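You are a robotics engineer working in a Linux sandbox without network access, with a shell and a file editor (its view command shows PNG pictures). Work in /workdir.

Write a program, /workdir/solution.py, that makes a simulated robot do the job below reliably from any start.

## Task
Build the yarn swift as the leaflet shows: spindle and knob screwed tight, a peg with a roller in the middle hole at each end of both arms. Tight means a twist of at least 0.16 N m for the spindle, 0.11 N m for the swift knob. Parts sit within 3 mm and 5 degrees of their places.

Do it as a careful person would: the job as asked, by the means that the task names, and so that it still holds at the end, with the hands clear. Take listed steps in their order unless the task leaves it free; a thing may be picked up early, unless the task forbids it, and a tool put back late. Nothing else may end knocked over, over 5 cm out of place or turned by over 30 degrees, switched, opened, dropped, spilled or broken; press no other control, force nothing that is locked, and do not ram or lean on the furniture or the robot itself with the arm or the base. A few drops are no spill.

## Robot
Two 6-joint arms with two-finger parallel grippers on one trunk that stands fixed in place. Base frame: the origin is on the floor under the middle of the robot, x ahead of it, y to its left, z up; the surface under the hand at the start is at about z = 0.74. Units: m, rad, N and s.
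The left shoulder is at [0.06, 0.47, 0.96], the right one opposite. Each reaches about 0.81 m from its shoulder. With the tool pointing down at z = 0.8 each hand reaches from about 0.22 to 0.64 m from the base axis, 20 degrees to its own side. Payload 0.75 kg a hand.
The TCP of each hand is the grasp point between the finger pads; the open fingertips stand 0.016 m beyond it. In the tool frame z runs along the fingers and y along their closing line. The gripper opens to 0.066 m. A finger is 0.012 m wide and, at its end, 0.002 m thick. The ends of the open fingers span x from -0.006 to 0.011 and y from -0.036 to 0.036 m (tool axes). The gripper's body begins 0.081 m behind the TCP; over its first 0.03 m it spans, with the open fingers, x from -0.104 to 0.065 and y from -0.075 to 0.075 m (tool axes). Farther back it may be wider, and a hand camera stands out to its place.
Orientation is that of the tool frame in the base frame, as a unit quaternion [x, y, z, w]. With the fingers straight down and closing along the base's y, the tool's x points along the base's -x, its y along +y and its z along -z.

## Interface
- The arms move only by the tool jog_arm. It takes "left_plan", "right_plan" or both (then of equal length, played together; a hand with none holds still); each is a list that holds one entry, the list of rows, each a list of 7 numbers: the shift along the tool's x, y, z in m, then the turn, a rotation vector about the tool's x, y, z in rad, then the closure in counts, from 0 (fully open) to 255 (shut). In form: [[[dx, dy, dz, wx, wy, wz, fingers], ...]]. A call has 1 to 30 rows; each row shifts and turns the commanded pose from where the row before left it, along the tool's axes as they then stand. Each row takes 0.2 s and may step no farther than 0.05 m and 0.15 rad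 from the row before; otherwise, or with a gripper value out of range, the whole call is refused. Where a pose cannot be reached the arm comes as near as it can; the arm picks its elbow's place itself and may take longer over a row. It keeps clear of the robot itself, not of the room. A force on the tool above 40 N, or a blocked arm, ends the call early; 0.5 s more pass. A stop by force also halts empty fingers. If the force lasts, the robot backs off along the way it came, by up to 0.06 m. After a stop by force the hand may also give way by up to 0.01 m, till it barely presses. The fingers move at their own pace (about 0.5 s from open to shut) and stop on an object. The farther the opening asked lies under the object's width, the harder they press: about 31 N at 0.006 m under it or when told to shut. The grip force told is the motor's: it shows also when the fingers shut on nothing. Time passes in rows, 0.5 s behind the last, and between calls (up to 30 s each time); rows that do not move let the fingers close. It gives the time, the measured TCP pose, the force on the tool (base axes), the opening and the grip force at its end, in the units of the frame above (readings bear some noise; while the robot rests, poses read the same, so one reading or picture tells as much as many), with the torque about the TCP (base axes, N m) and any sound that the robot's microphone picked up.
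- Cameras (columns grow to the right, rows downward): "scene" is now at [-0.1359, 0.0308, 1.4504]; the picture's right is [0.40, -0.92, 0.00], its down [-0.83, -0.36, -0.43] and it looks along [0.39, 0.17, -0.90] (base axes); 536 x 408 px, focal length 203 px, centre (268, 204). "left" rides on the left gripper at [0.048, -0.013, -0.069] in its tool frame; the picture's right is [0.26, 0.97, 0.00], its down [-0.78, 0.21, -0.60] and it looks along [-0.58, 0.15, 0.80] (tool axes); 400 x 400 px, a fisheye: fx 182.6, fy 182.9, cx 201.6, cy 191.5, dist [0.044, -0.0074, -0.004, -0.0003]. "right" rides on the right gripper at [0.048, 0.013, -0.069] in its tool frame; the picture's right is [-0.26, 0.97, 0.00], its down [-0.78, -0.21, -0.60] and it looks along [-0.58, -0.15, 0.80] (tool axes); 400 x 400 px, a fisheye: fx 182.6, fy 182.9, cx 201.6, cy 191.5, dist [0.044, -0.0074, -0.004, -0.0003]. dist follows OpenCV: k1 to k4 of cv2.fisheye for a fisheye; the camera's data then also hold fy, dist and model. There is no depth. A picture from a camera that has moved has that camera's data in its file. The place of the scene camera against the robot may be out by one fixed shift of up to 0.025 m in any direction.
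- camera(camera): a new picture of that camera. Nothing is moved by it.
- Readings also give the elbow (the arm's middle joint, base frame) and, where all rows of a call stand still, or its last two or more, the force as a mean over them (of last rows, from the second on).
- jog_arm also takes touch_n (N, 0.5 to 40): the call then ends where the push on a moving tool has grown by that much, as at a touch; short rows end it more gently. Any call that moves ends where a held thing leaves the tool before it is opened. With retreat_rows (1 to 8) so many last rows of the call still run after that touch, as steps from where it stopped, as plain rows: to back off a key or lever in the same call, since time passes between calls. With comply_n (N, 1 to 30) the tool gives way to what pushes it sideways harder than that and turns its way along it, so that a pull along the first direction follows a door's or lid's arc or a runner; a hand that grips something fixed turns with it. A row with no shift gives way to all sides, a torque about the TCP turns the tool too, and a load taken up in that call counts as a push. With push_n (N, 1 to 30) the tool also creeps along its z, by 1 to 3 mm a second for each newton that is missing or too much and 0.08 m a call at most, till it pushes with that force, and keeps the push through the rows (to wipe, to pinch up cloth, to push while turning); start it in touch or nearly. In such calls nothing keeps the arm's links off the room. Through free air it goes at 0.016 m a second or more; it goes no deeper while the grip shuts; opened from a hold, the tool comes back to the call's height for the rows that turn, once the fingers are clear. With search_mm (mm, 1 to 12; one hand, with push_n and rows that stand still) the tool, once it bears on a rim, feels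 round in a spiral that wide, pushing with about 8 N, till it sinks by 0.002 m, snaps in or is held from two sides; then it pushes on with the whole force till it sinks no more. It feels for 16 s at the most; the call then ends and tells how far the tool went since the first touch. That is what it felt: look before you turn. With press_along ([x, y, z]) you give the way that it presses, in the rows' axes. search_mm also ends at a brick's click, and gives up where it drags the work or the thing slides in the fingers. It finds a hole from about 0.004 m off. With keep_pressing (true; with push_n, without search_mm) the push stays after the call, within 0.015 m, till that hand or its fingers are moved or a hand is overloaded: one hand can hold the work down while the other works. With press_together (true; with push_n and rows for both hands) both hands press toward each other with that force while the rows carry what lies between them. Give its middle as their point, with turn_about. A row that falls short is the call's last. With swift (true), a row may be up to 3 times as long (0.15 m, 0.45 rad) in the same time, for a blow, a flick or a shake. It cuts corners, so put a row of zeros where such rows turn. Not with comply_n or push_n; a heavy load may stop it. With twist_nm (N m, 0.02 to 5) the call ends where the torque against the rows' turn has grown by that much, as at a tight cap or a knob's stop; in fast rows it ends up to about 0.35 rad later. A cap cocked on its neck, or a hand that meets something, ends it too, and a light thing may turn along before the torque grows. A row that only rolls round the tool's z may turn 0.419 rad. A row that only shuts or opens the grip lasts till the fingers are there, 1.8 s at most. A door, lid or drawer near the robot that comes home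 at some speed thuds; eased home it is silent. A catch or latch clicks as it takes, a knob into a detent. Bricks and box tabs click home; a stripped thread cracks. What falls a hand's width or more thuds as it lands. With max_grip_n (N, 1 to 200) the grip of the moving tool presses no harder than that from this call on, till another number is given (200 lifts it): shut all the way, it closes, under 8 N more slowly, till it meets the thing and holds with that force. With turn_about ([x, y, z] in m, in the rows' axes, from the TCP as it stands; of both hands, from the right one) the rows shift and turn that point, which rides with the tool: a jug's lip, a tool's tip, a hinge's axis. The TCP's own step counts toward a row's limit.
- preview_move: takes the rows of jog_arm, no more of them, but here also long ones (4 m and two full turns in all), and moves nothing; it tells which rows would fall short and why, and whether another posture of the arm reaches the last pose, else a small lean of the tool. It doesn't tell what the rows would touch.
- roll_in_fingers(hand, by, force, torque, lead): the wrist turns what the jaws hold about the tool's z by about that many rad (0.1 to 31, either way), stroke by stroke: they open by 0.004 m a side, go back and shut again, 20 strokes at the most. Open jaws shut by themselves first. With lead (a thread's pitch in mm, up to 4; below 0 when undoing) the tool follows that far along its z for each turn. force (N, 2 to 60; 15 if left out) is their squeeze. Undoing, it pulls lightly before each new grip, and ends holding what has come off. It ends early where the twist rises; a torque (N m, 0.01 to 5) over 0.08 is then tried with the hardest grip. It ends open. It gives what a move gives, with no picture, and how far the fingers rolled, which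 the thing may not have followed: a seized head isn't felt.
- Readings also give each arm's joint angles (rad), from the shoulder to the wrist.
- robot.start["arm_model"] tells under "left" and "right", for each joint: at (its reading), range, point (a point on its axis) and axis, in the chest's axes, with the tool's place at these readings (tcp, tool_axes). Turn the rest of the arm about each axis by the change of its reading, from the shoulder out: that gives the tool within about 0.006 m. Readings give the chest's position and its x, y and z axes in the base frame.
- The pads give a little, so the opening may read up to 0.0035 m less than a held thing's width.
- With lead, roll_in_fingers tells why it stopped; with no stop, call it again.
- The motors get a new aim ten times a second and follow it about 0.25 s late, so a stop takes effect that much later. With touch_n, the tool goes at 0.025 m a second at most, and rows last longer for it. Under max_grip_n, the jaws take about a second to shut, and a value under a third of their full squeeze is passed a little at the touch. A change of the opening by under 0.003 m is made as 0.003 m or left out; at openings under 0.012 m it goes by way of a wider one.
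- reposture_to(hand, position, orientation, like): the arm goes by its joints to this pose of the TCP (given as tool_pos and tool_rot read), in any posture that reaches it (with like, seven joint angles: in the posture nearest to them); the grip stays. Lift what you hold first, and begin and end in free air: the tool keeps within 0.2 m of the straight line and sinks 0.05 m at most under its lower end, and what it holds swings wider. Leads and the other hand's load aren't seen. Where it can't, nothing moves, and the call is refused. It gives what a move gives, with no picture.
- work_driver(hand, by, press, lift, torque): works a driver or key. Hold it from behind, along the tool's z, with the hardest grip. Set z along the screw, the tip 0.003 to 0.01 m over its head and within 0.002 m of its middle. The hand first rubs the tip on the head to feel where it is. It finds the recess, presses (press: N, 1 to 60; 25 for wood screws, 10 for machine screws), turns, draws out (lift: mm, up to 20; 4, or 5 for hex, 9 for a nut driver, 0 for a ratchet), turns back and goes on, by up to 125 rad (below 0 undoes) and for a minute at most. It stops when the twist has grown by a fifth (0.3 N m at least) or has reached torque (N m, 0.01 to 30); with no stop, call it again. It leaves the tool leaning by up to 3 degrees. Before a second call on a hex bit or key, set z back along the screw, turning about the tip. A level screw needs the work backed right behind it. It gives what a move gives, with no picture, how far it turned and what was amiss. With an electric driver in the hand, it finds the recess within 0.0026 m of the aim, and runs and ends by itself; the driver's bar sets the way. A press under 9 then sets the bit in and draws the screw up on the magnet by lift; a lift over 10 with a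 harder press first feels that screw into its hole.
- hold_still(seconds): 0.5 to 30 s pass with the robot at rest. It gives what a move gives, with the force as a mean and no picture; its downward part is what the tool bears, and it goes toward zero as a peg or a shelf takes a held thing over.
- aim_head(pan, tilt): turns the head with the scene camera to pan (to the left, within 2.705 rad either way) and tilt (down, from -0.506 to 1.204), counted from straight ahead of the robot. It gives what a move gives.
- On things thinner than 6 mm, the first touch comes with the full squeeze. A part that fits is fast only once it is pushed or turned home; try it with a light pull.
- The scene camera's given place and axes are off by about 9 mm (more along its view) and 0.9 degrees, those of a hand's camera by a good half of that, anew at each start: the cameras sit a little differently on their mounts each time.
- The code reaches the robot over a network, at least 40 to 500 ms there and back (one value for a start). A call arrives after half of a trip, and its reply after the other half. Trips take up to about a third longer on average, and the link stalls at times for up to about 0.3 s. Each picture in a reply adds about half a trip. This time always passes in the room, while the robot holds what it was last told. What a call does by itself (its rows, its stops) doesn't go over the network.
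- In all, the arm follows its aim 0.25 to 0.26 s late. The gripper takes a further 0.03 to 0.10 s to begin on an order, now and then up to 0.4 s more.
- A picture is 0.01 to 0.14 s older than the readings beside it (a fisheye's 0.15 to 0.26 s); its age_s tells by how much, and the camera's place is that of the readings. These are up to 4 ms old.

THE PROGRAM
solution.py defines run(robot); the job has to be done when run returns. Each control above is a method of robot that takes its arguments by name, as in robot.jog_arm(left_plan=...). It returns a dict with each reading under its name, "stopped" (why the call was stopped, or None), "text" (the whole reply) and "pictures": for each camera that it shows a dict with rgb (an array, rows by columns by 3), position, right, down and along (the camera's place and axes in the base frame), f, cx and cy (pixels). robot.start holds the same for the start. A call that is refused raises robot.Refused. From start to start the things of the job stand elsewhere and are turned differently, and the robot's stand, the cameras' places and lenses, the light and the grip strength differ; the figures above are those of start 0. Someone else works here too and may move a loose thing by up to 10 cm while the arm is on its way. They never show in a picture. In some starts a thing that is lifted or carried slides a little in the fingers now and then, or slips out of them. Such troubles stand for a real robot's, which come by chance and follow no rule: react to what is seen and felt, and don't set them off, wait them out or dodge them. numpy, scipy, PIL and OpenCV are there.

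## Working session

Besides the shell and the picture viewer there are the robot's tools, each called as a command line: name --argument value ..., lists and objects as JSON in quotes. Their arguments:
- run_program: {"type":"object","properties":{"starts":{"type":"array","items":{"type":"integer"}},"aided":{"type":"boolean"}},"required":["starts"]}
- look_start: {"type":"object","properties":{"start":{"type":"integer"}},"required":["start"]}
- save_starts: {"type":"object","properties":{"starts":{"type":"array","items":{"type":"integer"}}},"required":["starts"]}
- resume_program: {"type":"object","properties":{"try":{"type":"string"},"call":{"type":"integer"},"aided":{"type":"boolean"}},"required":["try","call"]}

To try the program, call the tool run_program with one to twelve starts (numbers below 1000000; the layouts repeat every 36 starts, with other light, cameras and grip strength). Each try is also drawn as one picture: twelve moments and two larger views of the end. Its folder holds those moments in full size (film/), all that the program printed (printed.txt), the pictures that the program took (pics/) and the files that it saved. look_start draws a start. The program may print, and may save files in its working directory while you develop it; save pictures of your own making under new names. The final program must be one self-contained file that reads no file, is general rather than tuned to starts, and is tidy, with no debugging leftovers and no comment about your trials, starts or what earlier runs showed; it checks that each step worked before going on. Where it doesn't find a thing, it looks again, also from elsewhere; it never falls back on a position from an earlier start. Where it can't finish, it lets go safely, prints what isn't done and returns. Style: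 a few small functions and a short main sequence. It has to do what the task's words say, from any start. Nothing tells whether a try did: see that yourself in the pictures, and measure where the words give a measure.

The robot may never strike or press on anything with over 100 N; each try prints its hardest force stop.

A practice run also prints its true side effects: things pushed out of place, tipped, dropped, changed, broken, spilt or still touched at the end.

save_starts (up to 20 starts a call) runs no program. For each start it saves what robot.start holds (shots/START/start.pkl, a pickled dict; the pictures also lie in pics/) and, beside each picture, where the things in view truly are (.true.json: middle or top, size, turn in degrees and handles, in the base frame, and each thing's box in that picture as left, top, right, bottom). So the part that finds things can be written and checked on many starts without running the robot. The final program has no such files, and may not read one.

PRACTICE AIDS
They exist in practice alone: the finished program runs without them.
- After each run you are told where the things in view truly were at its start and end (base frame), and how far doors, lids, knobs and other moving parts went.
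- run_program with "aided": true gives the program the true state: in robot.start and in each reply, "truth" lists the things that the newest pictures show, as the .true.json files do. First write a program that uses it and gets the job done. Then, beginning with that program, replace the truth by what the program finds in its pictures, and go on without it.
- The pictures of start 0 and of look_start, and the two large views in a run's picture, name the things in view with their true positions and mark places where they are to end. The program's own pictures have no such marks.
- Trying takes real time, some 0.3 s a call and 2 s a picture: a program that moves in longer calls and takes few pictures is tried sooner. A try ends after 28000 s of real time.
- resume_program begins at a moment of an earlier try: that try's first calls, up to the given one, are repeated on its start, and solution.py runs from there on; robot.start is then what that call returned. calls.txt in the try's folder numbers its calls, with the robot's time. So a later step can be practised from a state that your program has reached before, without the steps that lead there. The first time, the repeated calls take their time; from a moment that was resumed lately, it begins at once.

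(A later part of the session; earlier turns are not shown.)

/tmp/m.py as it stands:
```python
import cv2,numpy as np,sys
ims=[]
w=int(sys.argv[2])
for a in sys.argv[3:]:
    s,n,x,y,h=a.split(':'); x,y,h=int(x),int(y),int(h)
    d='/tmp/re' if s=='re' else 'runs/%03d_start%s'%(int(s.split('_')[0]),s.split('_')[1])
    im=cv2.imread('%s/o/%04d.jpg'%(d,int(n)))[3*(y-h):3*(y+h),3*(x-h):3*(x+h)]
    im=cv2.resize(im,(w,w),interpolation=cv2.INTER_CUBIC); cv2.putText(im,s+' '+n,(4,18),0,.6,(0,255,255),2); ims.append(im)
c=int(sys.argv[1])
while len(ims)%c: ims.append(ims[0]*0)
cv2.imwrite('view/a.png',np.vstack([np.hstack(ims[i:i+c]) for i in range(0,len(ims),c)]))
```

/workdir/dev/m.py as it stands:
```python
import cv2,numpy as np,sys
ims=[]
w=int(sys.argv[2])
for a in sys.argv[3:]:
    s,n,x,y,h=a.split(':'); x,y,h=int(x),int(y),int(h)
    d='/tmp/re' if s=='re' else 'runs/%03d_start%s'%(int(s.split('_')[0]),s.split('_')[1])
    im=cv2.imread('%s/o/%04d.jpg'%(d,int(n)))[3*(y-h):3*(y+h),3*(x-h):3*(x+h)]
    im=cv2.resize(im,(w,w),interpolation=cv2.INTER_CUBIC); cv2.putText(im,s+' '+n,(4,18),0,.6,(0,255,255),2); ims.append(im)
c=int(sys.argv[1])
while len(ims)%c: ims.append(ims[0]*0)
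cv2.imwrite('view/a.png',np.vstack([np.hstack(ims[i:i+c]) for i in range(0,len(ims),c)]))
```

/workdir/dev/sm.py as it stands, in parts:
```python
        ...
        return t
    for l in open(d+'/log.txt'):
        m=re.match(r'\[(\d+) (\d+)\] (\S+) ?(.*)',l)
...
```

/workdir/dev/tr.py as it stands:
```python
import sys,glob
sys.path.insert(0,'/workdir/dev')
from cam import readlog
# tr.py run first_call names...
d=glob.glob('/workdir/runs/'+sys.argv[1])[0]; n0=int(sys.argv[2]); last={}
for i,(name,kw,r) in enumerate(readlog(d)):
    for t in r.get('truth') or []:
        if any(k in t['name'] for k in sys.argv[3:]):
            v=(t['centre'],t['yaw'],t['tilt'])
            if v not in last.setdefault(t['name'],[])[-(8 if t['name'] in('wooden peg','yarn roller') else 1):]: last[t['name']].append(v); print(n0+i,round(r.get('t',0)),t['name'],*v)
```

run_program --starts '[293,290,291,315,312,314,316,317]' --aided true

```text
start 293: the program ran to its end; ended at 2073 s after 1360 calls; force stops 0; side effects: none; picture: runs/049_start293/film.png
truly, at the start (base frame, m): swift base middle [0.334, 0.255, 0.75], turned 39.0 degrees; cross foot middle [0.384, 0.443, 0.75], turned 158.0 degrees; riser sleeve middle [0.564, 0.302, 0.75], turned 31.0 degrees; thrust washer middle [0.46, -0.082, 0.744], turned 82.0 degrees; pale arm middle [0.364, 0.578, 0.75], turned 11.0 degrees; red arm middle [0.324, 0.782, 0.75], turned 37.0 degrees; top washer middle [0.326, -0.169, 0.744], turned -114.0 degrees; wooden peg middle [0.57, 0.008, 0.786], turned -84.0 degrees; yarn roller middle [0.435, 0.083, 0.765], turned -66.0 degrees; wooden peg middle [0.575, -0.036, 0.786], turned -84.0 degrees; yarn roller middle [0.247, 0.071, 0.765], turned -97.0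 degrees; wooden peg middle [0.579, -0.081, 0.786], turned -84.0 degrees; yarn roller middle [0.241, -0.071, 0.765], turned -101.0 degrees; wooden peg middle [0.584, -0.126, 0.786], turned -84.0 degrees; yarn roller middle [0.367, -0.086, 0.765], turned -53.0 degrees; spindle middle [0.605, 0.061, 0.751], turned -30.0 degrees
truly, at the end (base frame, m): swift base middle [0.398, 0.164, 0.75], turned -111.0 degrees; cross foot middle [0.398, 0.164, 0.75], turned 160.0 degrees; pale arm middle [0.398, 0.165, 0.814], turned -113.0 degrees; red arm middle [0.398, 0.165, 0.814], turned -22.0 degrees; yarn roller middle [0.536, 0.107, 0.849], turned 16.0 degrees; wooden peg middle [0.536, 0.108, 0.851], turned 52.0 degrees; yarn roller middle [0.26, 0.221, 0.849], turned 143.0 degrees; wooden peg middle [0.457, 0.302, 0.851], turned 129.0 degrees; yarn roller middle [0.339, 0.028, 0.849], turned -48.0 degrees; yarn roller middle [0.458, 0.302, 0.849], turned 140.0 degrees; swift knob middle [0.398, 0.164, 0.844], turned 140.0 degrees; succulent middle [0.681, 0.819, 0.792], turned -72.0 degrees; peg block middle [0.572, -0.035, 0.751], turned -84.0 degrees

start 290: the program ran to its end; ended at 2216 s after 1356 calls; force stops 0; side effects: none; picture: runs/049_start290/film.png
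truly, at the start (base frame, m): swift base middle [0.307, 0.097, 0.75], turned 77.0 degrees; cross foot middle [0.404, 0.408, 0.75], turned 25.0 degrees; riser sleeve middle [0.5, 0.238, 0.75], turned 156.0 degrees; thrust washer middle [0.338, -0.202, 0.744], turned 155.0 degrees; pale arm middle [0.49, 0.575, 0.75], turned 1.0 degrees; red arm middle [0.518, 0.694, 0.75], turned 20.0 degrees; top washer middle [0.63, -0.079, 0.744], turned 82.0 degrees; wooden peg middle [0.534, -0.084, 0.786], turned -89.0 degrees; yarn roller middle [0.395, -0.016, 0.765], turned 64.0 degrees; wooden peg middle [0.535, -0.129, 0.786], turned -89.0 degrees; yarn roller middle [0.319, -0.1, 0.765], turned -75.0 degrees; wooden peg middle [0.535, -0.174, 0.786], turned -89.0 degrees; yarn roller middle [0.459, -0.104, 0.765], turned -75.0 degrees; wooden peg middle [0.536, -0.219, 0.786], turned -89.0 degrees; yarn roller middle [0.422, -0.243, 0.765], turned -57.0 degrees; spindle middle [0.497, 0.067, 0.751], turned 62.0 degrees
truly, at the end (base frame, m): swift base middle [0.397, 0.113, 0.75], turned 22.0 degrees; cross foot middle [0.397, 0.113, 0.75], turned -67.0 degrees; pale arm middle [0.398, 0.113, 0.814], turned 19.0 degrees; red arm middle [0.398, 0.113, 0.814], turned -71.0 degrees; wooden peg middle [0.256, 0.065, 0.851], turned -85.0 degrees; yarn roller middle [0.255, 0.065, 0.849], turned 110.0 degrees; yarn roller middle [0.54, 0.161, 0.849], turned 108.0 degrees; yarn roller middle [0.447, -0.029, 0.849], turned -6.0 degrees; wooden peg middle [0.349, 0.255, 0.851], turned -149.0 degrees; yarn roller middle [0.349, 0.255, 0.849], turned -115.0 degrees; spindle middle [0.397, 0.113, 0.794], turned -51.0 degrees; swift knob middle [0.397, 0.113, 0.844], turned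 154.0 degrees; peg block middle [0.531, -0.132, 0.751], turned -89.0 degrees

start 291: the program ran to its end; ended at 2033 s after 1290 calls; force stops 0; side effects: none; picture: runs/049_start291/film.png
truly, at the start (base frame, m): swift base middle [0.278, 0.27, 0.75], turned 77.0 degrees; cross foot middle [0.482, 0.277, 0.75], turned 65.0 degrees; riser sleeve middle [0.339, -0.23, 0.75], turned 134.0 degrees; thrust washer middle [0.381, -0.307, 0.744], turned 164.0 degrees; pale arm middle [0.428, 0.495, 0.75], turned 9.0 degrees; red arm middle [0.395, 0.664, 0.75], turned 8.0 degrees; top washer middle [0.418, -0.24, 0.744], turned 38.0 degrees; wooden peg middle [0.505, -0.009, 0.786], turned -83.0 degrees; yarn roller middle [0.4, 0.098, 0.765], turned -104.0 degrees; wooden peg middle [0.51, -0.053, 0.786], turned -83.0 degrees; yarn roller middle [0.34, -0.038, 0.765], turned -106.0 degrees; wooden peg middle [0.515, -0.098, 0.786], turned -83.0 degrees; yarn roller middle [0.372, -0.107, 0.765], turned -66.0 degrees; wooden peg middle [0.52, -0.143, 0.786], turned -83.0 degrees; yarn roller middle [0.312, -0.116, 0.765], turned -79.0 degrees; spindle middle [0.417, -0.006, 0.751], turned 162.0 degrees
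truly, at the end (base frame, m): swift base middle [0.398, 0.246, 0.75], turned -122.0 degrees; cross foot middle [0.398, 0.246, 0.75], turned -31.0 degrees; pale arm middle [0.399, 0.246, 0.814], turned -123.0 degrees; red arm middle [0.398, 0.246, 0.814], turned -33.0 degrees; top washer middle [0.398, 0.246, 0.828], turned 84.0 degrees; wooden peg middle [0.316, 0.12, 0.851], turned -32.0 degrees; yarn roller middle [0.315, 0.12, 0.849], turned -94.0 degrees; yarn roller middle [0.273, 0.328, 0.849], turned 163.0 degrees; wooden peg middle [0.481, 0.371, 0.851], turned 148.0 degrees; yarn roller middle [0.524, 0.163, 0.849], turned 81.0 degrees; wooden peg middle [0.273, 0.328, 0.851], turned -156.0 degrees; yarn roller middle [0.482, 0.371, 0.849], turned 114.0 degrees; swift knob middle [0.398, 0.246, 0.844], turned -145.0 degrees; peg block middle [0.505, -0.061, 0.751], turned -84.0 degrees

start 315: the program ran to its end; ended at 2252 s after 1285 calls; force stops 0; side effects: none; picture: runs/049_start315/film.png
truly, at the start (base frame, m): swift base middle [0.47, 0.175, 0.75], turned 81.0 degrees; cross foot middle [0.269, 0.114, 0.75], turned -82.0 degrees; riser sleeve middle [0.432, -0.232, 0.75], turned 150.0 degrees; thrust washer middle [0.251, -0.07, 0.744], turned -94.0 degrees; pale arm middle [0.402, 0.371, 0.75], turned -168.0 degrees; red arm middle [0.44, 0.526, 0.75], turned 22.0 degrees; top washer middle [0.405, -0.059, 0.744], turned -71.0 degrees; wooden peg middle [0.611, -0.112, 0.786], turned -73.0 degrees; yarn roller middle [0.524, -0.107, 0.765], turned -81.0 degrees; wooden peg middle [0.624, -0.155, 0.786], turned -73.0 degrees; yarn roller middle [0.393, -0.128, 0.765], turned -74.0 degrees; wooden peg middle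 [0.638, -0.198, 0.786], turned -73.0 degrees; yarn roller middle [0.337, -0.224, 0.765], turned -78.0 degrees; wooden peg middle [0.651, -0.241, 0.786], turned -73.0 degrees; yarn roller middle [0.441, -0.301, 0.765], turned -80.0 degrees; spindle middle [0.597, -0.069, 0.796], turned -73.0 degrees
truly, at the end (base frame, m): swift base middle [0.422, 0.136, 0.75], turned 52.0 degrees; cross foot middle [0.422, 0.136, 0.75], turned -37.0 degrees; pale arm middle [0.422, 0.135, 0.814], turned 50.0 degrees; red arm middle [0.422, 0.135, 0.814], turned -40.0 degrees; wooden peg middle [0.326, 0.021, 0.851], turned -38.0 degrees; yarn roller middle [0.326, 0.021, 0.849], turned -48.0 degrees; yarn roller middle [0.307, 0.231, 0.849], turned -153.0 degrees; yarn roller middle [0.517, 0.25, 0.849], turned 122.0 degrees; yarn roller middle [0.537, 0.039, 0.849], turned 44.0 degrees; spindle middle [0.422, 0.136, 0.794], turned -4.0 degrees; swift knob middle [0.422, 0.136, 0.844], turned -22.0 degrees; peg block middle [0.621, -0.157, 0.751], turned -72.0 degrees; succulent middle [0.751, 0.676, 0.792], turned -74.0 degrees

start 312: the program ran to its end; ended at 2316 s after 1390 calls; force stops 0; side effects: none; picture: runs/049_start312/film.png
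truly, at the start (base frame, m): swift base middle [0.246, 0.205, 0.75], turned -90.0 degrees; cross foot middle [0.483, 0.25, 0.75], turned -53.0 degrees; riser sleeve middle [0.314, 0.082, 0.75], turned 45.0 degrees; thrust washer middle [0.514, 0.016, 0.744], turned -56.0 degrees; pale arm middle [0.401, 0.422, 0.75], turned 6.0 degrees; red arm middle [0.358, 0.594, 0.75], turned -26.0 degrees; top washer middle [0.232, -0.156, 0.744], turned -4.0 degrees; wooden peg middle [0.506, -0.173, 0.786], turned -66.0 degrees; yarn roller middle [0.406, -0.066, 0.765], turned -90.0 degrees; wooden peg middle [0.525, -0.214, 0.786], turned -66.0 degrees; yarn roller middle [0.341, -0.074, 0.765], turned -64.0 degrees; wooden peg middle [0.543, -0.255, 0.786], turned -66.0 degrees; yarn roller middle [0.376, -0.167, 0.765], turned -125.0 degrees; wooden peg middle [0.561, -0.296, 0.786], turned -66.0 degrees; yarn roller middle [0.256, -0.302, 0.765], turned -120.0 degrees; spindle middle [0.519, -0.104, 0.751], turned 166.0 degrees
truly, at the end (base frame, m): swift base middle [0.394, 0.142, 0.75], turned 84.0 degrees; cross foot middle [0.394, 0.142, 0.75], turned -6.0 degrees; pale arm middle [0.394, 0.142, 0.814], turned -99.0 degrees; red arm middle [0.394, 0.142, 0.814], turned -10.0 degrees; wooden peg middle [0.371, -0.007, 0.852], turned -52.0 degrees; yarn roller middle [0.371, -0.007, 0.849], turned -130.0 degrees; yarn roller middle [0.542, 0.116, 0.849], turned -14.0 degrees; wooden peg middle [0.416, 0.29, 0.851], turned 137.0 degrees; yarn roller middle [0.247, 0.167, 0.849], turned 151.0 degrees; wooden peg middle [0.247, 0.167, 0.851], turned -118.0 degrees; yarn roller middle [0.416, 0.29, 0.849], turned 165.0 degrees; swift knob middle [0.394, 0.142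, 0.844], turned 163.0 degrees; peg block middle [0.519, -0.215, 0.751], turned -65.0 degrees; succulent middle [0.76, 0.656, 0.792], turned -78.0 degrees

start 314: the program ran to its end; ended at 2156 s after 1209 calls; force stops 0; side effects: none; picture: runs/049_start314/film.png
truly, at the start (base frame, m): swift base middle [0.444, 0.287, 0.75], turned -179.0 degrees; cross foot middle [0.455, 0.384, 0.75], turned 15.0 degrees; riser sleeve middle [0.34, 0.199, 0.75], turned 53.0 degrees; thrust washer middle [0.431, 0.164, 0.744], turned -127.0 degrees; pale arm middle [0.469, 0.487, 0.75], turned -4.0 degrees; red arm middle [0.426, 0.607, 0.75], turned -3.0 degrees; top washer middle [0.458, -0.147, 0.744], turned -138.0 degrees; wooden peg middle [0.531, -0.085, 0.786], turned -90.0 degrees; yarn roller middle [0.437, 0.029, 0.765], turned -119.0 degrees; wooden peg middle [0.532, -0.13, 0.786], turned -90.0 degrees; yarn roller middle [0.395, -0.054, 0.765], turned -83.0 degrees; wooden peg middle [0.532, -0.175, 0.786], turned -90.0 degrees; yarn roller middle [0.276, -0.16, 0.765], turned -119.0 degrees; wooden peg middle [0.532, -0.22, 0.786], turned -90.0 degrees; yarn roller middle [0.557, -0.295, 0.765], turned -94.0 degrees; spindle middle [0.531, -0.04, 0.796], turned -90.0 degrees
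truly, at the end (base frame, m): swift base middle [0.404, 0.117, 0.75], turned 59.0 degrees; cross foot middle [0.404, 0.117, 0.75], turned -30.0 degrees; pale arm middle [0.405, 0.117, 0.814], turned -123.0 degrees; red arm middle [0.405, 0.117, 0.814], turned -34.0 degrees; wooden peg middle [0.322, -0.009, 0.851], turned -46.0 degrees; yarn roller middle [0.528, 0.032, 0.849], turned -26.0 degrees; yarn roller middle [0.322, -0.009, 0.849], turned -147.0 degrees; yarn roller middle [0.487, 0.243, 0.849], turned 73.0 degrees; wooden peg middle [0.281, 0.201, 0.851], turned -157.0 degrees; yarn roller middle [0.281, 0.202, 0.849], turned -161.0 degrees; swift knob middle [0.404, 0.117, 0.844], turned 177.0 degrees; peg block middle [0.527, -0.133, 0.751], turned -90.0 degrees

start 316: the program ran to its end; ended at 2484 s after 1450 calls; force stops 0; side effects: none; picture: runs/049_start316/film.png
truly, at the start (base frame, m): swift base middle [0.352, 0.26, 0.75], turned -80.0 degrees; cross foot middle [0.493, 0.245, 0.75], turned -76.0 degrees; riser sleeve middle [0.307, -0.226, 0.75], turned -90.0 degrees; thrust washer middle [0.241, 0.128, 0.744], turned 44.0 degrees; pale arm middle [0.454, 0.571, 0.75], turned 1.0 degrees; red arm middle [0.478, 0.685, 0.75], turned -20.0 degrees; top washer middle [0.316, -0.162, 0.744], turned 112.0 degrees; wooden peg middle [0.516, -0.028, 0.786], turned -93.0 degrees; yarn roller middle [0.33, 0.052, 0.765], turned -104.0 degrees; wooden peg middle [0.514, -0.073, 0.786], turned -93.0 degrees; yarn roller middle [0.431, 0.084, 0.765], turned -107.0 degrees; wooden peg middle [0.511, -0.118, 0.786], turned -93.0 degrees; yarn roller middle [0.338, -0.067, 0.765], turned -72.0 degrees; wooden peg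 middle [0.508, -0.163, 0.786], turned -93.0 degrees; yarn roller middle [0.411, -0.198, 0.765], turned -116.0 degrees; spindle middle [0.399, -0.003, 0.751], turned 155.0 degrees
truly, at the end (base frame, m): swift base middle [0.385, 0.175, 0.75], turned -111.0 degrees; cross foot middle [0.386, 0.175, 0.75], turned 160.0 degrees; pale arm middle [0.386, 0.175, 0.814], turned -113.0 degrees; red arm middle [0.386, 0.175, 0.814], turned -22.0 degrees; yarn roller middle [0.247, 0.232, 0.849], turned 148.0 degrees; wooden peg middle [0.526, 0.119, 0.851], turned 9.0 degrees; yarn roller middle [0.445, 0.313, 0.849], turned 46.0 degrees; yarn roller middle [0.326, 0.036, 0.849], turned -65.0 degrees; yarn roller middle [0.526, 0.119, 0.849], turned 25.0 degrees; swift knob middle [0.385, 0.175, 0.844], turned -26.0 degrees; peg block middle [0.511, -0.08, 0.751], turned -94.0 degrees

start 317: the program ran to its end; ended at 2349 s after 1221 calls; force stops 0; side effects: none; picture: runs/049_start317/film.png
truly, at the start (base frame, m): swift base middle [0.474, 0.329, 0.75], turned 140.0 degrees; cross foot middle [0.482, 0.511, 0.75], turned 170.0 degrees; riser sleeve middle [0.236, 0.179, 0.75], turned -173.0 degrees; thrust washer middle [0.278, 0.327, 0.744], turned -80.0 degrees; pale arm middle [0.464, 0.624, 0.75], turned -1.0 degrees; red arm middle [0.469, 0.75, 0.75], turned -15.0 degrees; top washer middle [0.436, -0.028, 0.744], turned -158.0 degrees; wooden peg middle [0.6, 0.083, 0.786], turned -83.0 degrees; yarn roller middle [0.35, 0.142, 0.765], turned -66.0 degrees; wooden peg middle [0.606, 0.039, 0.786], turned -83.0 degrees; yarn roller middle [0.242, 0.073, 0.765], turned -127.0 degrees; wooden peg middle [0.611, -0.006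, 0.786], turned -83.0 degrees; yarn roller middle [0.431, 0.078, 0.765], turned -120.0 degrees; wooden peg middle [0.616, -0.051, 0.786], turned -83.0 degrees; yarn roller middle [0.349, -0.051, 0.765], turned -72.0 degrees; spindle middle [0.51, 0.086, 0.751], turned 130.0 degrees
truly, at the end (base frame, m): swift base middle [0.397, 0.203, 0.75], turned 66.0 degrees; cross foot middle [0.397, 0.203, 0.75], turned 157.0 degrees; thrust washer middle [0.397, 0.203, 0.8], turned -93.0 degrees; pale arm middle [0.397, 0.203, 0.814], turned -115.0 degrees; red arm middle [0.397, 0.203, 0.814], turned -26.0 degrees; top washer middle [0.397, 0.203, 0.828], turned -93.0 degrees; wooden peg middle [0.332, 0.068, 0.851], turned -113.0 degrees; yarn roller middle [0.262, 0.268, 0.849], turned -153.0 degrees; wooden peg middle [0.533, 0.139, 0.851], turned -10.0 degrees; yarn roller middle [0.533, 0.139, 0.849], turned 73.0 degrees; yarn roller middle [0.332, 0.068, 0.849], turned -102.0 degrees; yarn roller middle [0.461, 0.339, 0.849], turned 113.0 degrees; spindle middle [0.397, 0.203, 0.794], turned 55.0 degrees; swift knob middle [0.397, 0.203, 0.844], turned -22.0 degrees
```

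```bash
cd /workdir; W=700 python3 dev/sm.py 49 | sed -E 's/ [0-9]+:W[0-9./-]+//g; s/ [0-9]+:P-?[01]\.[0-9]*//g'; grep -H "TROUBLE\|RETRY\|NOT SEEN\|SHIFTED" runs/049*/log.txt runs/047_start{221,195}/log.txt | sed 's/runs\/0//; s/_start/_/; s/\/log.txt//' | cut -c1-120 | head -50; cat src/a_geometry.py src/d_filter.py
```

```text
== 290 0:|SURVEY 45:|CROSS 131:shift foot 138:retry foot*2 163:|SPINDLE s*4 T0.18 T0.24 T0.23 364:|ARMS 539:shift pale 624:|KNOB s*7 T0.19 T0.25 862:|PEGS 1137:|ROLLERS 1356:FINISHED real 3309 t=2216
== 291 0:|SURVEY 44:miss [spindle]*5 55:|CROSS 62:ns base 62:!base lost 63:miss [base] 117:|SPINDLE 155:ns spindle s*5 T0.23 T0.28 360:|ARMS 583:|KNOB s*7 T0.25 T0.34 827:|PEGS 1074:|ROLLERS 1262:ns peg 1290:FINISHED real 3289 t=2033
== 293 0:|SURVEY 45:|CROSS 119:|SPINDLE 159:ns spindle s*4 T0.20 T0.24 T0.22 343:|ARMS 477:miss [roller] 568:|KNOB s*7 T0.17 T0.21 878:|PEGS 1128:|ROLLERS 1360:FINISHED real 3416 t=2073
== 312 0:|SURVEY 44:miss [spindle]*18 83:|CROSS 137:|SPINDLE 146:!fingers have met something beside spindl*3 174:ns spindle*4 s*5 T0.24 T0.28 422:|ARMS 592:|KNOB s*8 T0.23 T0.25 938:|PEGS 1002:P2. 1149:ns peg 1182:|ROLLERS 1390:FINISHED real 3653 t=2315
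== 314 0:|SURVEY 45:|CROSS 116:miss [foot]*2 149:|SPINDLE s*4 T0.23 T0.22 313:|ARMS 480:|KNOB s*7 T0.20 T0.34 729:|PEGS 828:ns peg 883:ns peg 952:shift peg 984:|ROLLERS 1209:FINISHED real 3202 t=2156
== 315 0:|SURVEY 44:miss [knob, peg]*2 48:miss [knob] 51:|CROSS 104:|SPINDLE s*4 T0.25 T0.27 357:|ARMS 588:|KNOB s*7 T0.26 T0.25 821:|PEGS 1072:|ROLLERS 1285:FINISHED real 3423 t=2252
== 316 0:|SURVEY 45:|CROSS 147:|SPINDLE 153:shift spindle 188:ns spindle s*5 T0.25 T0.24 396:|ARMS 616:|KNOB s*8 T0.21 T0.30 916:|PEGS 1170:|ROLLERS 1387:ns roller 1387:!roller lost 1388:miss [roller] 1450:FINISHED real 3747 t=2484
== 317 0:|SURVEY 45:|CROSS 152:|SPINDLE 168:ns spindle 182:stir2 s*5 T0.25 T0.27 T0.29 T0.43 370:|ARMS 555:|KNOB s*7 T0.17 T0.36 783:|PEGS 1013:|ROLLERS 1221:FINISHED real 3552 t=2349
49_290:[131 252] SHIFTED cross foot 263.242 [0.44, 0.52]
49_290:[138 261] RETRY cross foot
49_290:[149 275] RETRY cross foot
49_290:[539 872] SHIFTED pale arm 378.103 [0.0, 0.55]
49_291:[62 142] NOT SEEN swift base 309.753 [0.0, 0.0, 0.0]
49_291:[62 142] TROUBLE the swift base is not where it was thought to be
49_291:[155 290] NOT SEEN spindle 4.766 [0.0, 0.0, 0.0]
49_291:[1262 1998] NOT SEEN wooden peg 7.854 [0.0, 0.0, 0.0]
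49_293:[159 274] NOT SEEN spindle 5.805 [0.0, 0.0, 0.0]
49_312:[146 318] TROUBLE the fingers have met something beside the spindle
49_312:[154 332] TROUBLE the fingers have met something beside the spindle
49_312:[162 351] TROUBLE the fingers have met something beside the spindle
49_312:[174 375] NOT SEEN spindle 0.0 [0.0, 0.0, 0.0]
49_312:[177 386] NOT SEEN spindle 0.0 [0.0, 0.0, 0.0]
49_312:[179 388] NOT SEEN spindle 0.0 [0.0, 0.0, 0.0]
49_312:[205 437] NOT SEEN spindle 7.999 [0.0, 0.0, 0.0]
49_312:[1149 1904] NOT SEEN wooden peg 7.901 [0.0, 0.0, 0.0]
49_314:[828 1453] NOT SEEN wooden peg 6.248 [0.0, 0.0, 0.0]
49_314:[883 1564] NOT SEEN wooden peg 0.0 [0.0, 0.0, 0.0]
49_314:[952 1701] SHIFTED wooden peg 8.896 [0.0, 0.66]
49_316:[153 301] SHIFTED spindle 140.22 [0.46, 0.64]
49_316:[188 371] NOT SEEN spindle 0.0 [0.0, 0.0, 0.0]
49_316:[1387 2380] NOT SEEN yarn roller 200.132 [0.0, 0.0, 0.0]
49_316:[1387 2380] TROUBLE the yarn roller is not where it was thought to be
49_317:[168 356] NOT SEEN spindle 0.0 [0.0, 0.0, 0.0]
47_221:[114 263] RETRY cross foot
47_221:[123 280] RETRY cross foot
47_221:[132 296] RETRY cross foot
47_221:[799 1605] TROUBLE the fingers have met something beside the wooden peg
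47_195:[96 229] RETRY cross foot
47_195:[110 267] RETRY cross foot
47_195:[128 310] RETRY cross foot
47_195:[142 347] RETRY cross foot
47_195:[156 385] RETRY cross foot
47_195:[157 387] TROUBLE the cross foot does not go in
"""Builds the yarn swift of the leaflet.

The hand cameras find the parts by colour and then follow them by their outlines.
One Kalman filter holds the places of all parts together with the errors of the
arms and of the camera mounts, so every move is aimed by what was last seen.
"""
import itertools

import cv2
import numpy as np
from scipy.spatial import ConvexHull
from scipy.spatial.transform import Rotation

MM, DEG = 1e-3, np.pi / 180
TABLE = 0.74
X, Y, Z = np.eye(3)
norm, inv = np.linalg.norm, np.linalg.inv


class Trouble(Exception):
    """A step did not work as planned."""


class DeadEnd(Exception):
    """Trying again will not help."""


# ---------------------------------------------------------------- geometry

def rot(vector):
    """The rotation matrix for a rotation vector; like its neighbours it also takes stacks."""
    return Rotation.from_rotvec(np.reshape(vector, (-1, 3))).as_matrix().reshape(*np.shape(vector), 3)


def frame(point=(0, 0, 0), R=np.eye(3)):
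    T = np.zeros((*np.broadcast_shapes(np.shape(point)[:-1], R.shape[:-2]), 4, 4))
    T[..., :3, :3], T[..., :3, 3], T[..., 3, 3] = R, point, 1
    return T


def turned(axis, angle):
    return frame(R=rot(np.multiply.outer(angle, axis)))


def at(z, yaw=0, x=0):
    """A pose given in mm and degrees."""
    return frame((x * MM, 0, z * MM)) @ turned(Z, yaw * DEG)


def apply(T, points):
    return points @ T[..., :3, :3].swapaxes(-1, -2) + (T[..., None, :3, 3] if T.ndim > 2 else T[:3, 3])


def unit(v):
    return v / (norm(v, axis=-1, keepdims=True) + 1e-12)


def raised(T, height):
    return frame(np.multiply.outer(height, Z)) @ T


def nudge(T, step):
    """Shifts T by step[:3] and turns it about its own origin by step[3:]."""
    return frame(T[..., :3, 3] + step[..., :3], rot(step[..., 3:]) @ T[..., :3, :3])


def gap(A, B):
    """The step that nudges A onto B."""
    return np.r_[B[:3, 3] - A[:3, 3], Rotation.from_matrix(B[:3, :3] @ A[:3, :3].T).as_rotvec()]


def between(A, B, pace):
    """Poses from just after A to B, at most pace (and three times as many rad) apart."""
    step = gap(A, B)
    count = int(max(norm(step[:3]), norm(step[3:]) / 3) / pace) + 1
    return nudge(A, np.outer(np.arange(1, count + 1) / count, step))


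def about(point, R=np.eye(3)):
    """Turns a step about this point, in the axes R, into a step about the origin."""
    x, y, z = point
    M = np.zeros((6, 6))
    M[:3, :3] = M[3:, 3:] = R
    M[:3, 3:] = np.array([[0, -z, y], [z, 0, -x], [-y, x, 0]]) @ R
    return M


def spread(x, y, z, rx, ry, rz):
    """Standard deviations of a pose, given in mm and degrees."""
    return np.array([x * MM, y * MM, z * MM, rx * DEG, ry * DEG, rz * DEG])


def heading(v):
    return np.arctan2(v[1], v[0])


def wrap(angle, period=2 * np.pi):
    return (angle + period / 2) % period - period / 2


def turn_onto(a, b):
    """The shortest rotation that takes the direction a to b."""
    axis = np.cross(a, b)
    return rot(unit(axis) * np.arctan2(norm(axis), a @ b))


# ---------------------------------------------------------------- the filter

ON_TABLE = spread(1, 1, .02, .01, .01, 1)


class Node:
    """A pose, relative to a parent, that the filter estimates."""

    def __init__(self, world, parent, local, doubt):
        self.world, self.parent, self.local = world, parent, local
        self.block = slice(len(world.cov), len(world.cov) + len(doubt))
        world.cov = np.pad(world.cov, (0, len(doubt)))
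        world.cov[self.block, self.block] = np.diag(doubt ** 2)
        world.nodes.append(self)

    @property
    def pose(self):
        return self.parent.pose @ self.local if self.parent else self.local

    def corrected(self, local, step):
        return nudge(local, step)

    def lever(self):
        """The step of this pose, about the origin, for a change of each of the filter's numbers."""
        lever = self.parent.lever() if self.parent else np.zeros((6, len(self.world.cov)))
        lever[:, self.block] = about(self.pose[:3, 3], self.parent.pose[:3, :3] if self.parent else np.eye(3))
        return lever


class Part(Node, Body):
    """A thing on the table (no parent), in a hand or in the swift."""

    def __init__(self, world, kind):
        Node.__init__(self, world, None, np.eye(4), ON_TABLE)
        Body.__init__(self, SHAPES[kind])
        self.kind, self.known, self.missing, self.loose, self.handled = kind, False, True, False, False
        self.seat, self.shown, self.found, self.votes, self.mishaps = None, 0., 0., 0., 0

    @property
    def centre(self):
        return apply(self.pose, (self.low + self.high) / 2)

    def put(self, parent, pose, doubt, pivot=None):
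        """Forgets the old estimate and starts from this pose in the base frame."""
        self.parent, self.local, self.known = parent, inv(parent.pose) @ pose if parent else pose, True
        self.world.cov[self.block] = self.world.cov[:, self.block] = 0
        self.loosen(doubt, pivot)

    def build_in(self, height):
        """Takes the part to be centred and level on its parent from now on."""
        local = frame(height * Z) @ turned(Z, heading(self.local[:3, 0]))
        self.put(self.parent, self.parent.pose @ local, spread(.2, .2, .1, .1, .1, 1.5))
        self.built_in = True

    def loosen(self, doubt, pivot=None):
        """Allows for a shift of this size, and a turn about the pivot, in the parent's axes."""
        lever = np.eye(6) if pivot is None else about(pivot - self.local[:3, 3])
        self.world.cov[self.block, self.block] += lever * doubt ** 2 @ lever.T
        self.loose = True

    def tie_to(self, camera):
        """Makes a place that was read off a picture share the errors of that camera."""
        lever, sight = inv(about(self.pose[:3, 3])) @ camera.lever(), self.centre - camera.pose[:3, 3]
        lever[:3] -= np.outer(sight / sight[2], lever[2])
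        lever[3:5] = 0
        mixing = np.eye(len(self.world.cov))
        mixing[self.block] += lever
        self.world.cov = mixing @ self.world.cov @ mixing.T

    def turn_round(self):
        """Counts a symmetric part's ends the other way round."""
        self.local = self.local @ turned(Z, np.pi)
        for child in self.world.parts:
            if child.parent is self:
                child.local = turned(Z, np.pi) @ child.local

    def lineage(self):
        """This part and those that carry it, down to the one on the table or in a hand."""
        return [self] + (self.parent.lineage() if isinstance(self.parent, Part) else [])

    def family(self):
        return [self] + [part for child in self.world.parts if child.parent is self for part in child.family()]


class Fixture(Body):
    """Solids that ride on a hand."""

    def __init__(self, arm, solids):
        super().__init__(solids)
        self.parent, self.lever = arm, arm.lever

    @property
    def pose(self):
        return self.parent.pose


class World:
    """All estimated poses and their covariance."""

    def __init__(self):
        self.nodes, self.cov, self.random = [], np.zeros((0, 0)), np.random.default_rng(0)
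        self.parts = [Part(self, kind) for kind in [*SHAPES, *[PEG, ROLLER] * 3]]
        self.arms, self.bare, self.backdrop, self.table = [], 0, TABLE, np.ones(GRID, bool)

    def known(self, but=()):
        return [part for part in self.parts if part.known and part not in but]

    def all(self, kind):
        return [part for part in self.parts if part.kind == kind]

    def memory(self):
        return self.cov.copy(), [vars(node).copy() for node in self.nodes]

    def recall(self, memory):
        self.cov = memory[0].copy()
        for node, state in zip(self.nodes, memory[1]):
            vars(node).update(state)

    def fit(self, view, bodies, needed=.35):
        """Corrects the estimate by the outlines of these bodies; gives those that the picture confirms."""
        before, others = [node.local for node in self.nodes], self.known(but=bodies)
        levers = np.array([body.lever() for body in bodies]) - view.camera.lever()
        change, trusted = np.zeros(len(self.cov)), np.ones(len(bodies), bool)

        def residuals():
            poses = np.array([body.pose for body in bodies])[edges["owner"]]
            edges["point"] = np.einsum("nij,nj->ni", poses[:, :3, :3], edges["local"]) + poses[:, :3, 3]
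            pixels, slope = slopes(view, edges)
            return ((places - pixels) * edges["normal"]).sum(1), slope

        def solve(slack):
            miss, slope = residuals()
            weight = good * edges["weight"] * edges["sure"] / (1 + (miss / slack) ** 2) / .8 ** 2
            information, pull = np.zeros_like(self.cov), np.zeros_like(change)
            for number in np.flatnonzero(trusted):
                own = edges["owner"] == number
                weighed = levers[number].T @ (slope[own].T * weight[own])
                information += weighed @ slope[own] @ levers[number]
                pull += weighed @ miss[own]
            cov = np.linalg.solve(np.eye(len(change)) + self.cov @ information, self.cov)
            change[:] = cov @ (pull + information @ change)
            for node, local in zip(self.nodes, before):
                node.local = node.corrected(local, change[node.block])
            return (cov + cov.T) / 2

        edges = outline(view, bodies, others)
        for body in bodies:
            body.shown = body.found = 0.0
        if len(edges) < 8:
            return []
        values, vectors = np.linalg.eigh(self.cov)
        draws = vectors * np.sqrt(values.clip(0)) @ self.random.standard_normal((len(values), 500))
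        start = search(view, edges, 1.3 * (levers @ draws).swapaxes(1, 2))
        for reach in (4, 3, 2):
            if reach < 4 and len(again := outline(view, bodies, others)) >= 8:
                edges, start = again, again["pixel"]
            places, good = match(view, edges, start, reach)
            solve(99 if reach == 4 else reach / 3)
            solve(reach / 4)
        found = (abs(residuals()[0]) < 1) * (good / .6).clip(0, 1)
        for number, body in enumerate(bodies):
            own = edges["owner"] == number
            body.shown = edges["weight"][own] @ edges["sure"][own]
            body.found = share_found(body, edges[own], found[own])
            trusted[number] = body.shown > 8 and body.found > needed
        self.cov = solve(.5)
        note(view, edges, found)  #dev
        return list(itertools.compress(bodies, trusted))

    def follow(self, view):
        """Fits the parts that should lie still, then one by one those that may have moved."""
        groups = {None: []}
        for part in sorted(self.known(), key=lambda part: len(part.lineage())):
            groups.setdefault(next((other for other in part.lineage() if other.loose), None), []).append(part)
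        seen = [part for group in groups.values() if group for part in self.fit(view, group)]
        for part in seen:
            part.loosen(.08 * ON_TABLE)
            part.loose = part.missing = False
        for part in self.known(but=seen):
            plain = part.shown > 25 and norm(gap(view.camera.pose, part.pose)[:2]) < .25
            vouched = part.kind != RACK and any(member.found > .5 for member in part.family())
            part.missing |= plain and part.found < .25 and part.parent is None and not vouched
        return seen
```

```bash
cd /workdir && H=70 W=130 dev/l 47 195 70 200 "approach\|VOTES\|camera\|jog_arm\|SEEN\|SPOT" | grep -v "at grasp" | awk '/LINE UP/{l=$0;next} {if(l)print l; l=""; print}' | head -44;  H=120 W=130 dev/l 47 221 90 150 "approach\|VOTES\|camera\|jog_arm\|SEEN\|SPOT" | grep -v "at grasp" | awk '/LINE UP/{l=$0;next} {if(l)print l; l=""; print}' | head -24; sed -n 84,112p src/h_skills.py
```

```text
[79 180] GRIP cross foot 27.0
[90 203] LINE UP [0.1 -0.8 23.9] [-0.1 -0.1 -0. ]
[91 205] astride [0.7 0.4 14.8 -0.1 -0. -0.2] [0.8 0.2 1.5]
[92 210] levelled [0.4 -1.2 3.3 -0.2 -0.2 0. ] [-2.7 2.3 3. ]
[93 212] sink 0 7.558 [0.8 -2.3 -0.1 -0.3 -0.5 0. ] [-7.7 6. 14.2]
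[94 218] sink 1 6.846 [-1.2 -0.3 0. 0.3 0.3 -0.4] [-1.6 1.4 5.6]
[95 223] sink 2 6.458 [-0.9 -0.3 0. 0.3 0.2 -0.5] [-0.9 1.2 4.5]
[96 229] sink 3 6.024 [-1.1 0.2 0.1 0.3 0.4 -0.3] [-2.2 0.4 8.9]
[96 229] RETRY cross foot
[104 241] LINE UP [-0.6 0.5 23. ] [-0.1 0. -0.2]
[105 243] astride [0.2 0.7 14.5 0. -0.1 -0.1] [-1.3 0.3 0.6]
[106 248] levelled [-0.2 -1.1 2.6 0.1 -0.1 0. ] [-3.9 4.5 6.6]
[107 250] sink 0 7.284 [-0.1 -1.2 -0. 0.2 -0.2 0.1] [-6.9 5.1 15.4]
[108 256] sink 1 6.438 [-1.1 -0. 0. 0.4 0.1 -0.1] [-0.1 -1. 1.4]
[109 261] sink 2 6.111 [-0.7 0.2 0. 0.5 0.3 -0.3] [-1.3 0.5 3. ]
[110 267] sink 3 5.921 [-1. 0.4 0. 0.4 0.2 -0.3] [-1.5 0.4 6.3]
[110 267] RETRY cross foot
[122 284] LINE UP [0.5 0.4 24.9] [-0. 0. 0.2]
[123 286] astride [0.7 -0.1 14.6 -0.1 0. -0. ] [0.2 -0.9 -0.1]
[124 292] levelled [0.2 -0.4 2.4 -0.4 -0.1 -0.2] [-4.3 3.4 5.3]
[125 293] sink 0 6.507 [0.6 -0.7 -0. -0.1 -0.1 0.1] [-7.5 7.4 13.7]
[126 299] sink 1 6.108 [0.1 -0.2 -0. 0.1 -0.1 -0.4] [-0.4 -1.4 4.1]
[127 304] sink 2 5.886 [-0.2 -0.3 0. 0.2 0.1 0.2] [-1.4 -0.9 6.9]
[128 310] sink 3 5.369 [-1.2 0.4 0. 0.1 0.3 -0.3] [-3.4 2.5 5.9]
[128 310] RETRY cross foot
[136 321] LINE UP [-0.3 0. 23.9] [-0. 0.2 -0. ]
[137 324] astride [0.1 0.2 15.9 -0.1 0.1 -0. ] [-0.4 -1.1 8.3]
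[138 329] levelled [-1.1 -0.7 1.5 0.2 0.1 -0. ] [-4.2 3.1 2. ]
[139 331] sink 0 6.129 [-0.9 -0.8 0. 0.3 0.1 -0. ] [-7.6 5.3 13. ]
[140 336] sink 1 5.098 [-2.1 -0.3 0. 0.5 0.4 -0.3] [-1.1 0.4 3.2]
[141 342] sink 2 4.788 [-1.6 -0.1 0. 0.5 0.5 -0.1] [-2.2 -0.5 6. ]
[142 347] sink 3 4.286 [-2.3 0.7 0. 0.6 0.5 -0.2] [-1.4 1.7 8.7]
[142 347] RETRY cross foot
[150 359] LINE UP [-0.4 0.7 24. ] [0.1 -0.1 0.2]
[151 361] astride [-1.3 1.6 12.8 0.4 0.3 0.2] [-2.1 1.4 1.4]
[152 366] levelled [-0.2 -0.3 1.4 -0.1 0.1 0.1] [-3.6 3.3 3. ]
[153 368] sink 0 5.72 [-0.1 -0.3 0. 0.1 0.2 0.1] [-6.5 6.1 12.6]
[154 374] sink 1 5.215 [-0.3 -0.2 0. 0.3 0.3 -0.3] [-1. 0.6 5. ]
[155 379] sink 2 4.32 [-0.6 -0. 0. 0.2 0.1 -0.6] [-1.8 -1.1 6.4]
[156 385] sink 3 3.912 [-0.5 -0.2 0. 0.2 0.2 -0.5] [-1. 0.8 8.4]
[156 385] RETRY cross foot
[157 387] TROUBLE the cross foot does not go in
[171 413] LINE UP [-0.2 -0.4 22.7] [0. 0.1 -0.1]
[172 415] astride [-1.5 1.9 12. 0.5 0.5 -0.2] [-1. 1.4 0.4]
[91 219] PLACED swift base [0.7 1.3 0. 0. -0. 0.2]
[91 219] CHECKPOINT done swift base
[91 219] route cross foot 0.306 stop 0 left pitch 0.0 width 28.0
[101 238] GRIP cross foot 27.2
[113 260] LINE UP [-0.9 0.3 22.1] [0. 0.1 -0.1]
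[114 263] astride [0.8 0.2 18.9 -0.1 -0.1 -0.1] [-3.1 3.3 8.5]
[114 263] RETRY cross foot
[122 277] LINE UP [-0.6 -0.4 24.2] [0. 0.4 0.2]
[123 280] astride [3.2 -0.3 18.8 -0.5 -0.4 0.2] [1.3 -0.8 6.2]
[123 280] RETRY cross foot
[131 293] LINE UP [0.7 0.4 24. ] [0.1 -0.3 0.1]
[132 296] astride [0.9 0.4 17.2 -0.1 -0.3 0. ] [0.3 0. 4.4]
[132 296] RETRY cross foot
[138 306] LINE UP [-0.3 -0.3 25.4] [0.1 -0.3 -0.3]
[139 308] astride [-0.3 0.7 16.1 0.3 0.1 -0.1] [-1.3 0.9 1.9]
[140 314] levelled [-0.5 -2.2 2.4 -0.2 -0. -0.1] [-5.4 3.7 5. ]
[141 316] sink 0 4.682 [0.1 -2.3 -0. 0.1 0. -0.1] [-5.8 2.3 10.3]
[142 322] sink 1 -0.935 [-1.6 2.6 -0.1 0.9 0.7 -0.3] [-0.2 0.8 -1.2]
[147 329] PLACED cross foot [0.4 0.8 0.2 -0. 0.4 -0.1]
[147 329] CHECKPOINT done cross foot
[148 329] CHECKPOINT after lay_cross
[148 329] STEP fit_spindle real 361
[148 329] route spindle 7.335 stop 29 left pitch 115.0 width 28.0

    def has(self, part):
        miss = self.miss(part)
        near = norm(miss[:3] / (3, 3, 5)) < (1 if self.parent else 5) * MM and norm(miss[3:5]) < 6 * DEG
        return near and part.parent is self.parent and not part.missing

    def receive(self, arm, tool):
        """Lowers the held part until the tool has this pose, feeling around where it catches.

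        Tells if it is in, or so far in that it slides home by itself.
        """
        roller, height, stirs = arm.load.kind == ROLLER, height_over(arm, tool), 0
        guided = max(self.entry - ENGAGED.get(arm.load.kind, 8) * MM, 2.5 * MM) if self.parent else np.inf
        while height > 1.2 * MM:
            step = min(9 * MM, height + MM)
            arm.line(self.over(tool, height - step), .003)
            before, height = height, height_over(arm, tool)
            say('sink', 0, height / MM, mm(gap(self.over(tool, height), arm.pose)), arm.force)  #dev
            while before - height < .45 * step:
                if height < guided or stirs == 3:
                    return height < guided
                stirs += 1
                stir(arm, self.over(tool, height + MM), (3 + 2 * stirs if roller else 1.5 + stirs) * MM)
                before, height = height, height_over(arm, tool)
                say('sink', stirs, height / MM, mm(gap(self.over(tool, height), arm.pose)), arm.force)  #dev
        arm.run(arm.joints_for(np.array([tool] * 3)), 4 if self.parent and not roller else 1)
        return True

    def expect(self, part):
```

```bash
cd /workdir && python3 dev/tr.py 047_start195 0 "cross foot" "swift base" | awk '$1>=88 && $1<=112 || $1>150 && $1<185' | head -60;  H=70 W=130 dev/l 47 195 171 185 "approach\|VOTES\|camera\|jog_arm\|SEEN\|SPOT" | head -12
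```

```text
88 0 cross foot [0.414, 0.112, 0.774] 168.0 0
89 203 cross foot [0.415, 0.11, 0.775] 168.0 0
91 205 cross foot [0.416, 0.111, 0.766] 168.0 0
92 210 swift base [0.418, 0.121, 0.75] -102.0 0
92 210 cross foot [0.419, 0.124, 0.76] 168.0 1
93 212 swift base [0.418, 0.12, 0.75] -102.0 0
93 212 cross foot [0.419, 0.123, 0.76] 168.0 2
94 218 swift base [0.417, 0.121, 0.75] -102.0 1
94 218 cross foot [0.417, 0.125, 0.76] 168.0 3
95 223 swift base [0.417, 0.121, 0.75] -102.0 0
95 223 cross foot [0.417, 0.125, 0.761] 168.0 4
96 229 swift base [0.416, 0.122, 0.75] -101.0 0
96 229 cross foot [0.417, 0.126, 0.761] 168.0 4
97 231 swift base [0.416, 0.123, 0.75] -101.0 0
97 231 cross foot [0.416, 0.128, 0.797] 169.0 4
99 234 cross foot [0.416, 0.117, 0.783] 169.0 1
101 238 cross foot [0.414, 0.116, 0.776] 168.0 1
103 241 cross foot [0.415, 0.117, 0.775] 169.0 1
105 243 cross foot [0.415, 0.117, 0.766] 169.0 1
106 248 swift base [0.417, 0.127, 0.75] -102.0 0
106 248 cross foot [0.418, 0.13, 0.76] 169.0 1
107 250 cross foot [0.418, 0.13, 0.76] 169.0 2
108 256 swift base [0.416, 0.127, 0.75] -101.0 0
108 256 cross foot [0.417, 0.131, 0.761] 169.0 4
109 261 swift base [0.417, 0.127, 0.75] -101.0 0
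109 261 cross foot [0.417, 0.131, 0.761] 168.0 4
110 267 swift base [0.417, 0.128, 0.75] -101.0 0
110 267 cross foot [0.417, 0.132, 0.761] 169.0 4
111 269 swift base [0.416, 0.128, 0.75] -101.0 0
111 269 cross foot [0.416, 0.133, 0.798] 169.0 4
151 361 cross foot [0.408, 0.133, 0.766] 171.0 2
152 366 swift base [0.411, 0.139, 0.75] -99.0 0
152 366 cross foot [0.412, 0.145, 0.76] 171.0 1
153 368 cross foot [0.412, 0.145, 0.76] 171.0 2
154 374 cross foot [0.411, 0.145, 0.76] 170.0 3
155 379 swift base [0.41, 0.139, 0.75] -99.0 1
155 379 cross foot [0.411, 0.145, 0.761] 170.0 5
156 385 swift base [0.41, 0.139, 0.75] -100.0 0
157 387 swift base [0.41, 0.14, 0.75] -99.0 0
157 387 cross foot [0.409, 0.147, 0.797] 170.0 4
158 389 cross foot [0.409, 0.147, 0.798] 170.0 4
159 391 cross foot [0.408, 0.149, 0.834] 170.0 4
160 397 cross foot [0.411, 0.139, 0.81] -10.0 5
162 401 cross foot [0.408, 0.135, 0.779] -10.0 0
163 0 cross foot [0.407, 0.135, 0.779] -9.0 0
164 404 cross foot [0.41, 0.134, 0.775] -9.0 0
165 0 cross foot [0.41, 0.134, 0.774] -9.0 0
166 407 cross foot [0.409, 0.133, 0.773] -9.0 0
168 410 cross foot [0.408, 0.133, 0.773] -9.0 1
170 413 cross foot [0.409, 0.133, 0.772] -9.0 1
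171 0 cross foot [0.409, 0.134, 0.771] -9.0 1
172 415 swift base [0.409, 0.14, 0.75] -100.0 0
172 415 cross foot [0.408, 0.136, 0.762] -9.0 1
173 421 swift base [0.411, 0.148, 0.75] -99.0 0
173 421 cross foot [0.411, 0.148, 0.755] -9.0 1
174 422 swift base [0.412, 0.147, 0.75] -99.0 0
174 422 cross foot [0.413, 0.147, 0.75] -9.0 1
176 425 swift base [0.413, 0.147, 0.75] -99.0 0
177 426 cross foot [0.413, 0.147, 0.75] -9.0 0
[171 413] LINE UP [-0.2 -0.4 22.7] [0. 0.1 -0.1]
[172 415] astride [-1.5 1.9 12. 0.5 0.5 -0.2] [-1. 1.4 0.4]
[173 421] levelled [-0.9 -0.4 0.3 -0.1 0.2 0.2] [-3.3 3. 1.2]
[174 422] sink 0 0.019 [0.5 -1.3 -0. 0.1 -0.2 0.1] [-2. 3.1 2.1]
[179 429] PLACED cross foot [0.2 -0.1 -0. -0.1 0.2 -0.3]
[179 429] CHECKPOINT done cross foot
[180 429] CHECKPOINT after lay_cross
[180 429] STEP fit_spindle real 492
[180 429] route spindle 7.137 stop 45 right pitch 90.0 width 28.0
```

```bash
cd /workdir && H=70 W=130 dev/l 49 312 137 182 "approach\|VOTES\|camera\|jog_arm\|\] SEEN\|SPOT" | head -36; python3 dev/tr.py 049_start312 0 "spindle" | awk '$1<190' | head; grep "SPOT spindle" runs/049_start312/log.txt | cut -c1-150; python3 dev/m.py 3 500 049_312:42:200:200:200 049_312:143:200:200:100 049_312:174:200:200:200
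```

```text
[137 295] CHECKPOINT after lay_cross
[137 295] STEP fit_spindle real 353
[137 295] route spindle 15.406 stop 48 right pitch -125.0 width 8.0
[145 316] at grasp [-0. -0.8 11.3]
[146 318] at grasp [1.4 0.2 11.5]
[146 318] TROUBLE the fingers have met something beside the spindle
[147 319] route spindle 13.912 stop 45 right pitch -102.0 width 8.0
[153 331] at grasp [-1.2 -3.9 10.1]
[154 332] at grasp [2.9 1.4 11.2]
[154 332] TROUBLE the fingers have met something beside the spindle
[155 333] route spindle 14.612 stop 45 right pitch 115.0 width 8.0
[161 350] at grasp [-1.1 -1.9 10.2]
[162 351] at grasp [2. 0.1 11. ]
[162 351] TROUBLE the fingers have met something beside the spindle
[163 353] route spindle 14.597 stop 45 right pitch -102.0 width 8.0
[169 370] at grasp [-1.9 -2.6 8.3]
[170 371] at grasp [-0.5 -0.6 3.5]
[171 372] at grasp [0.6 0.5 1. ]
[172 373] GRIP spindle 6.7
[174 375] NOT SEEN spindle 0.0 [0.0, 0.0, 0.0]
[177 386] NOT SEEN spindle 0.0 [0.0, 0.0, 0.0]
[177 386] LINE UP [-35.2 1. -6.3] [-0.1 0.4 -0.2]
[179 388] NOT SEEN spindle 0.0 [0.0, 0.0, 0.0]
[179 388] LINE UP [-13.3 1.3 -2.8] [0.4 -0.2 -1. ]
[180 390] sink 0 4.76 [0.6 -1.2 0. -0.1 -0.2 -0.1] [0.2 0.4 0.6]
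[181 391] sink 0 -0.863 [-1.2 -1.7 0. -0.5 0.4 0. ] [-0.9 -0.9 3.3]
0 0 spindle [0.519, -0.104, 0.751] 166.0 98
147 319 spindle [0.519, -0.104, 0.751] 167.0 98
153 331 spindle [0.519, -0.104, 0.751] 171.0 98
163 353 spindle [0.519, -0.104, 0.751] 172.0 98
171 372 spindle [0.519, -0.104, 0.751] 173.0 98
172 373 spindle [0.52, -0.104, 0.751] 166.0 98
173 375 spindle [0.518, -0.105, 0.782] 162.0 98
175 382 spindle [0.507, -0.216, 0.877] -68.0 103
176 386 spindle [0.437, -0.273, 0.787] -140.0 100
177 0 spindle [0.437, -0.273, 0.786] -140.0 100
[82 204] SPOT spindle [0.44, 0.37, 0.34] 24.542 0.639 [ 523. -109.  752.] [0.85, 0.97] True[ WARN:0@0.014] global loadsave.cpp:275 findDecoder imread_('runs/049_start312/o/0143.jpg'): can't open/read file: check file path/integrity
Traceback (most recent call last):
  File "/workdir/dev/m.py", line 7, in <module>
    im=cv2.imread('%s/o/%04d.jpg'%(d,int(n)))[3*(y-h):3*(y+h),3*(x-h):3*(x+h)]
       ~~~~~~~~~~~~~~~~~~~~~~~~~~~~~~~~~~~~~~^^^^^^^^^^^^^^^^^^^^^^^^^^^^^^^^^
TypeError: 'NoneType' object is not subscriptable
```

```bash
cd /workdir && python3 dev/m.py 3 500 049_312:40:200:200:200 049_312:42:200:200:200 049_312:44:200:200:200 049_312:82:200:200:200 049_312:144:200:200:100 049_312:168:200:200:100
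```

```text
(no output)
```

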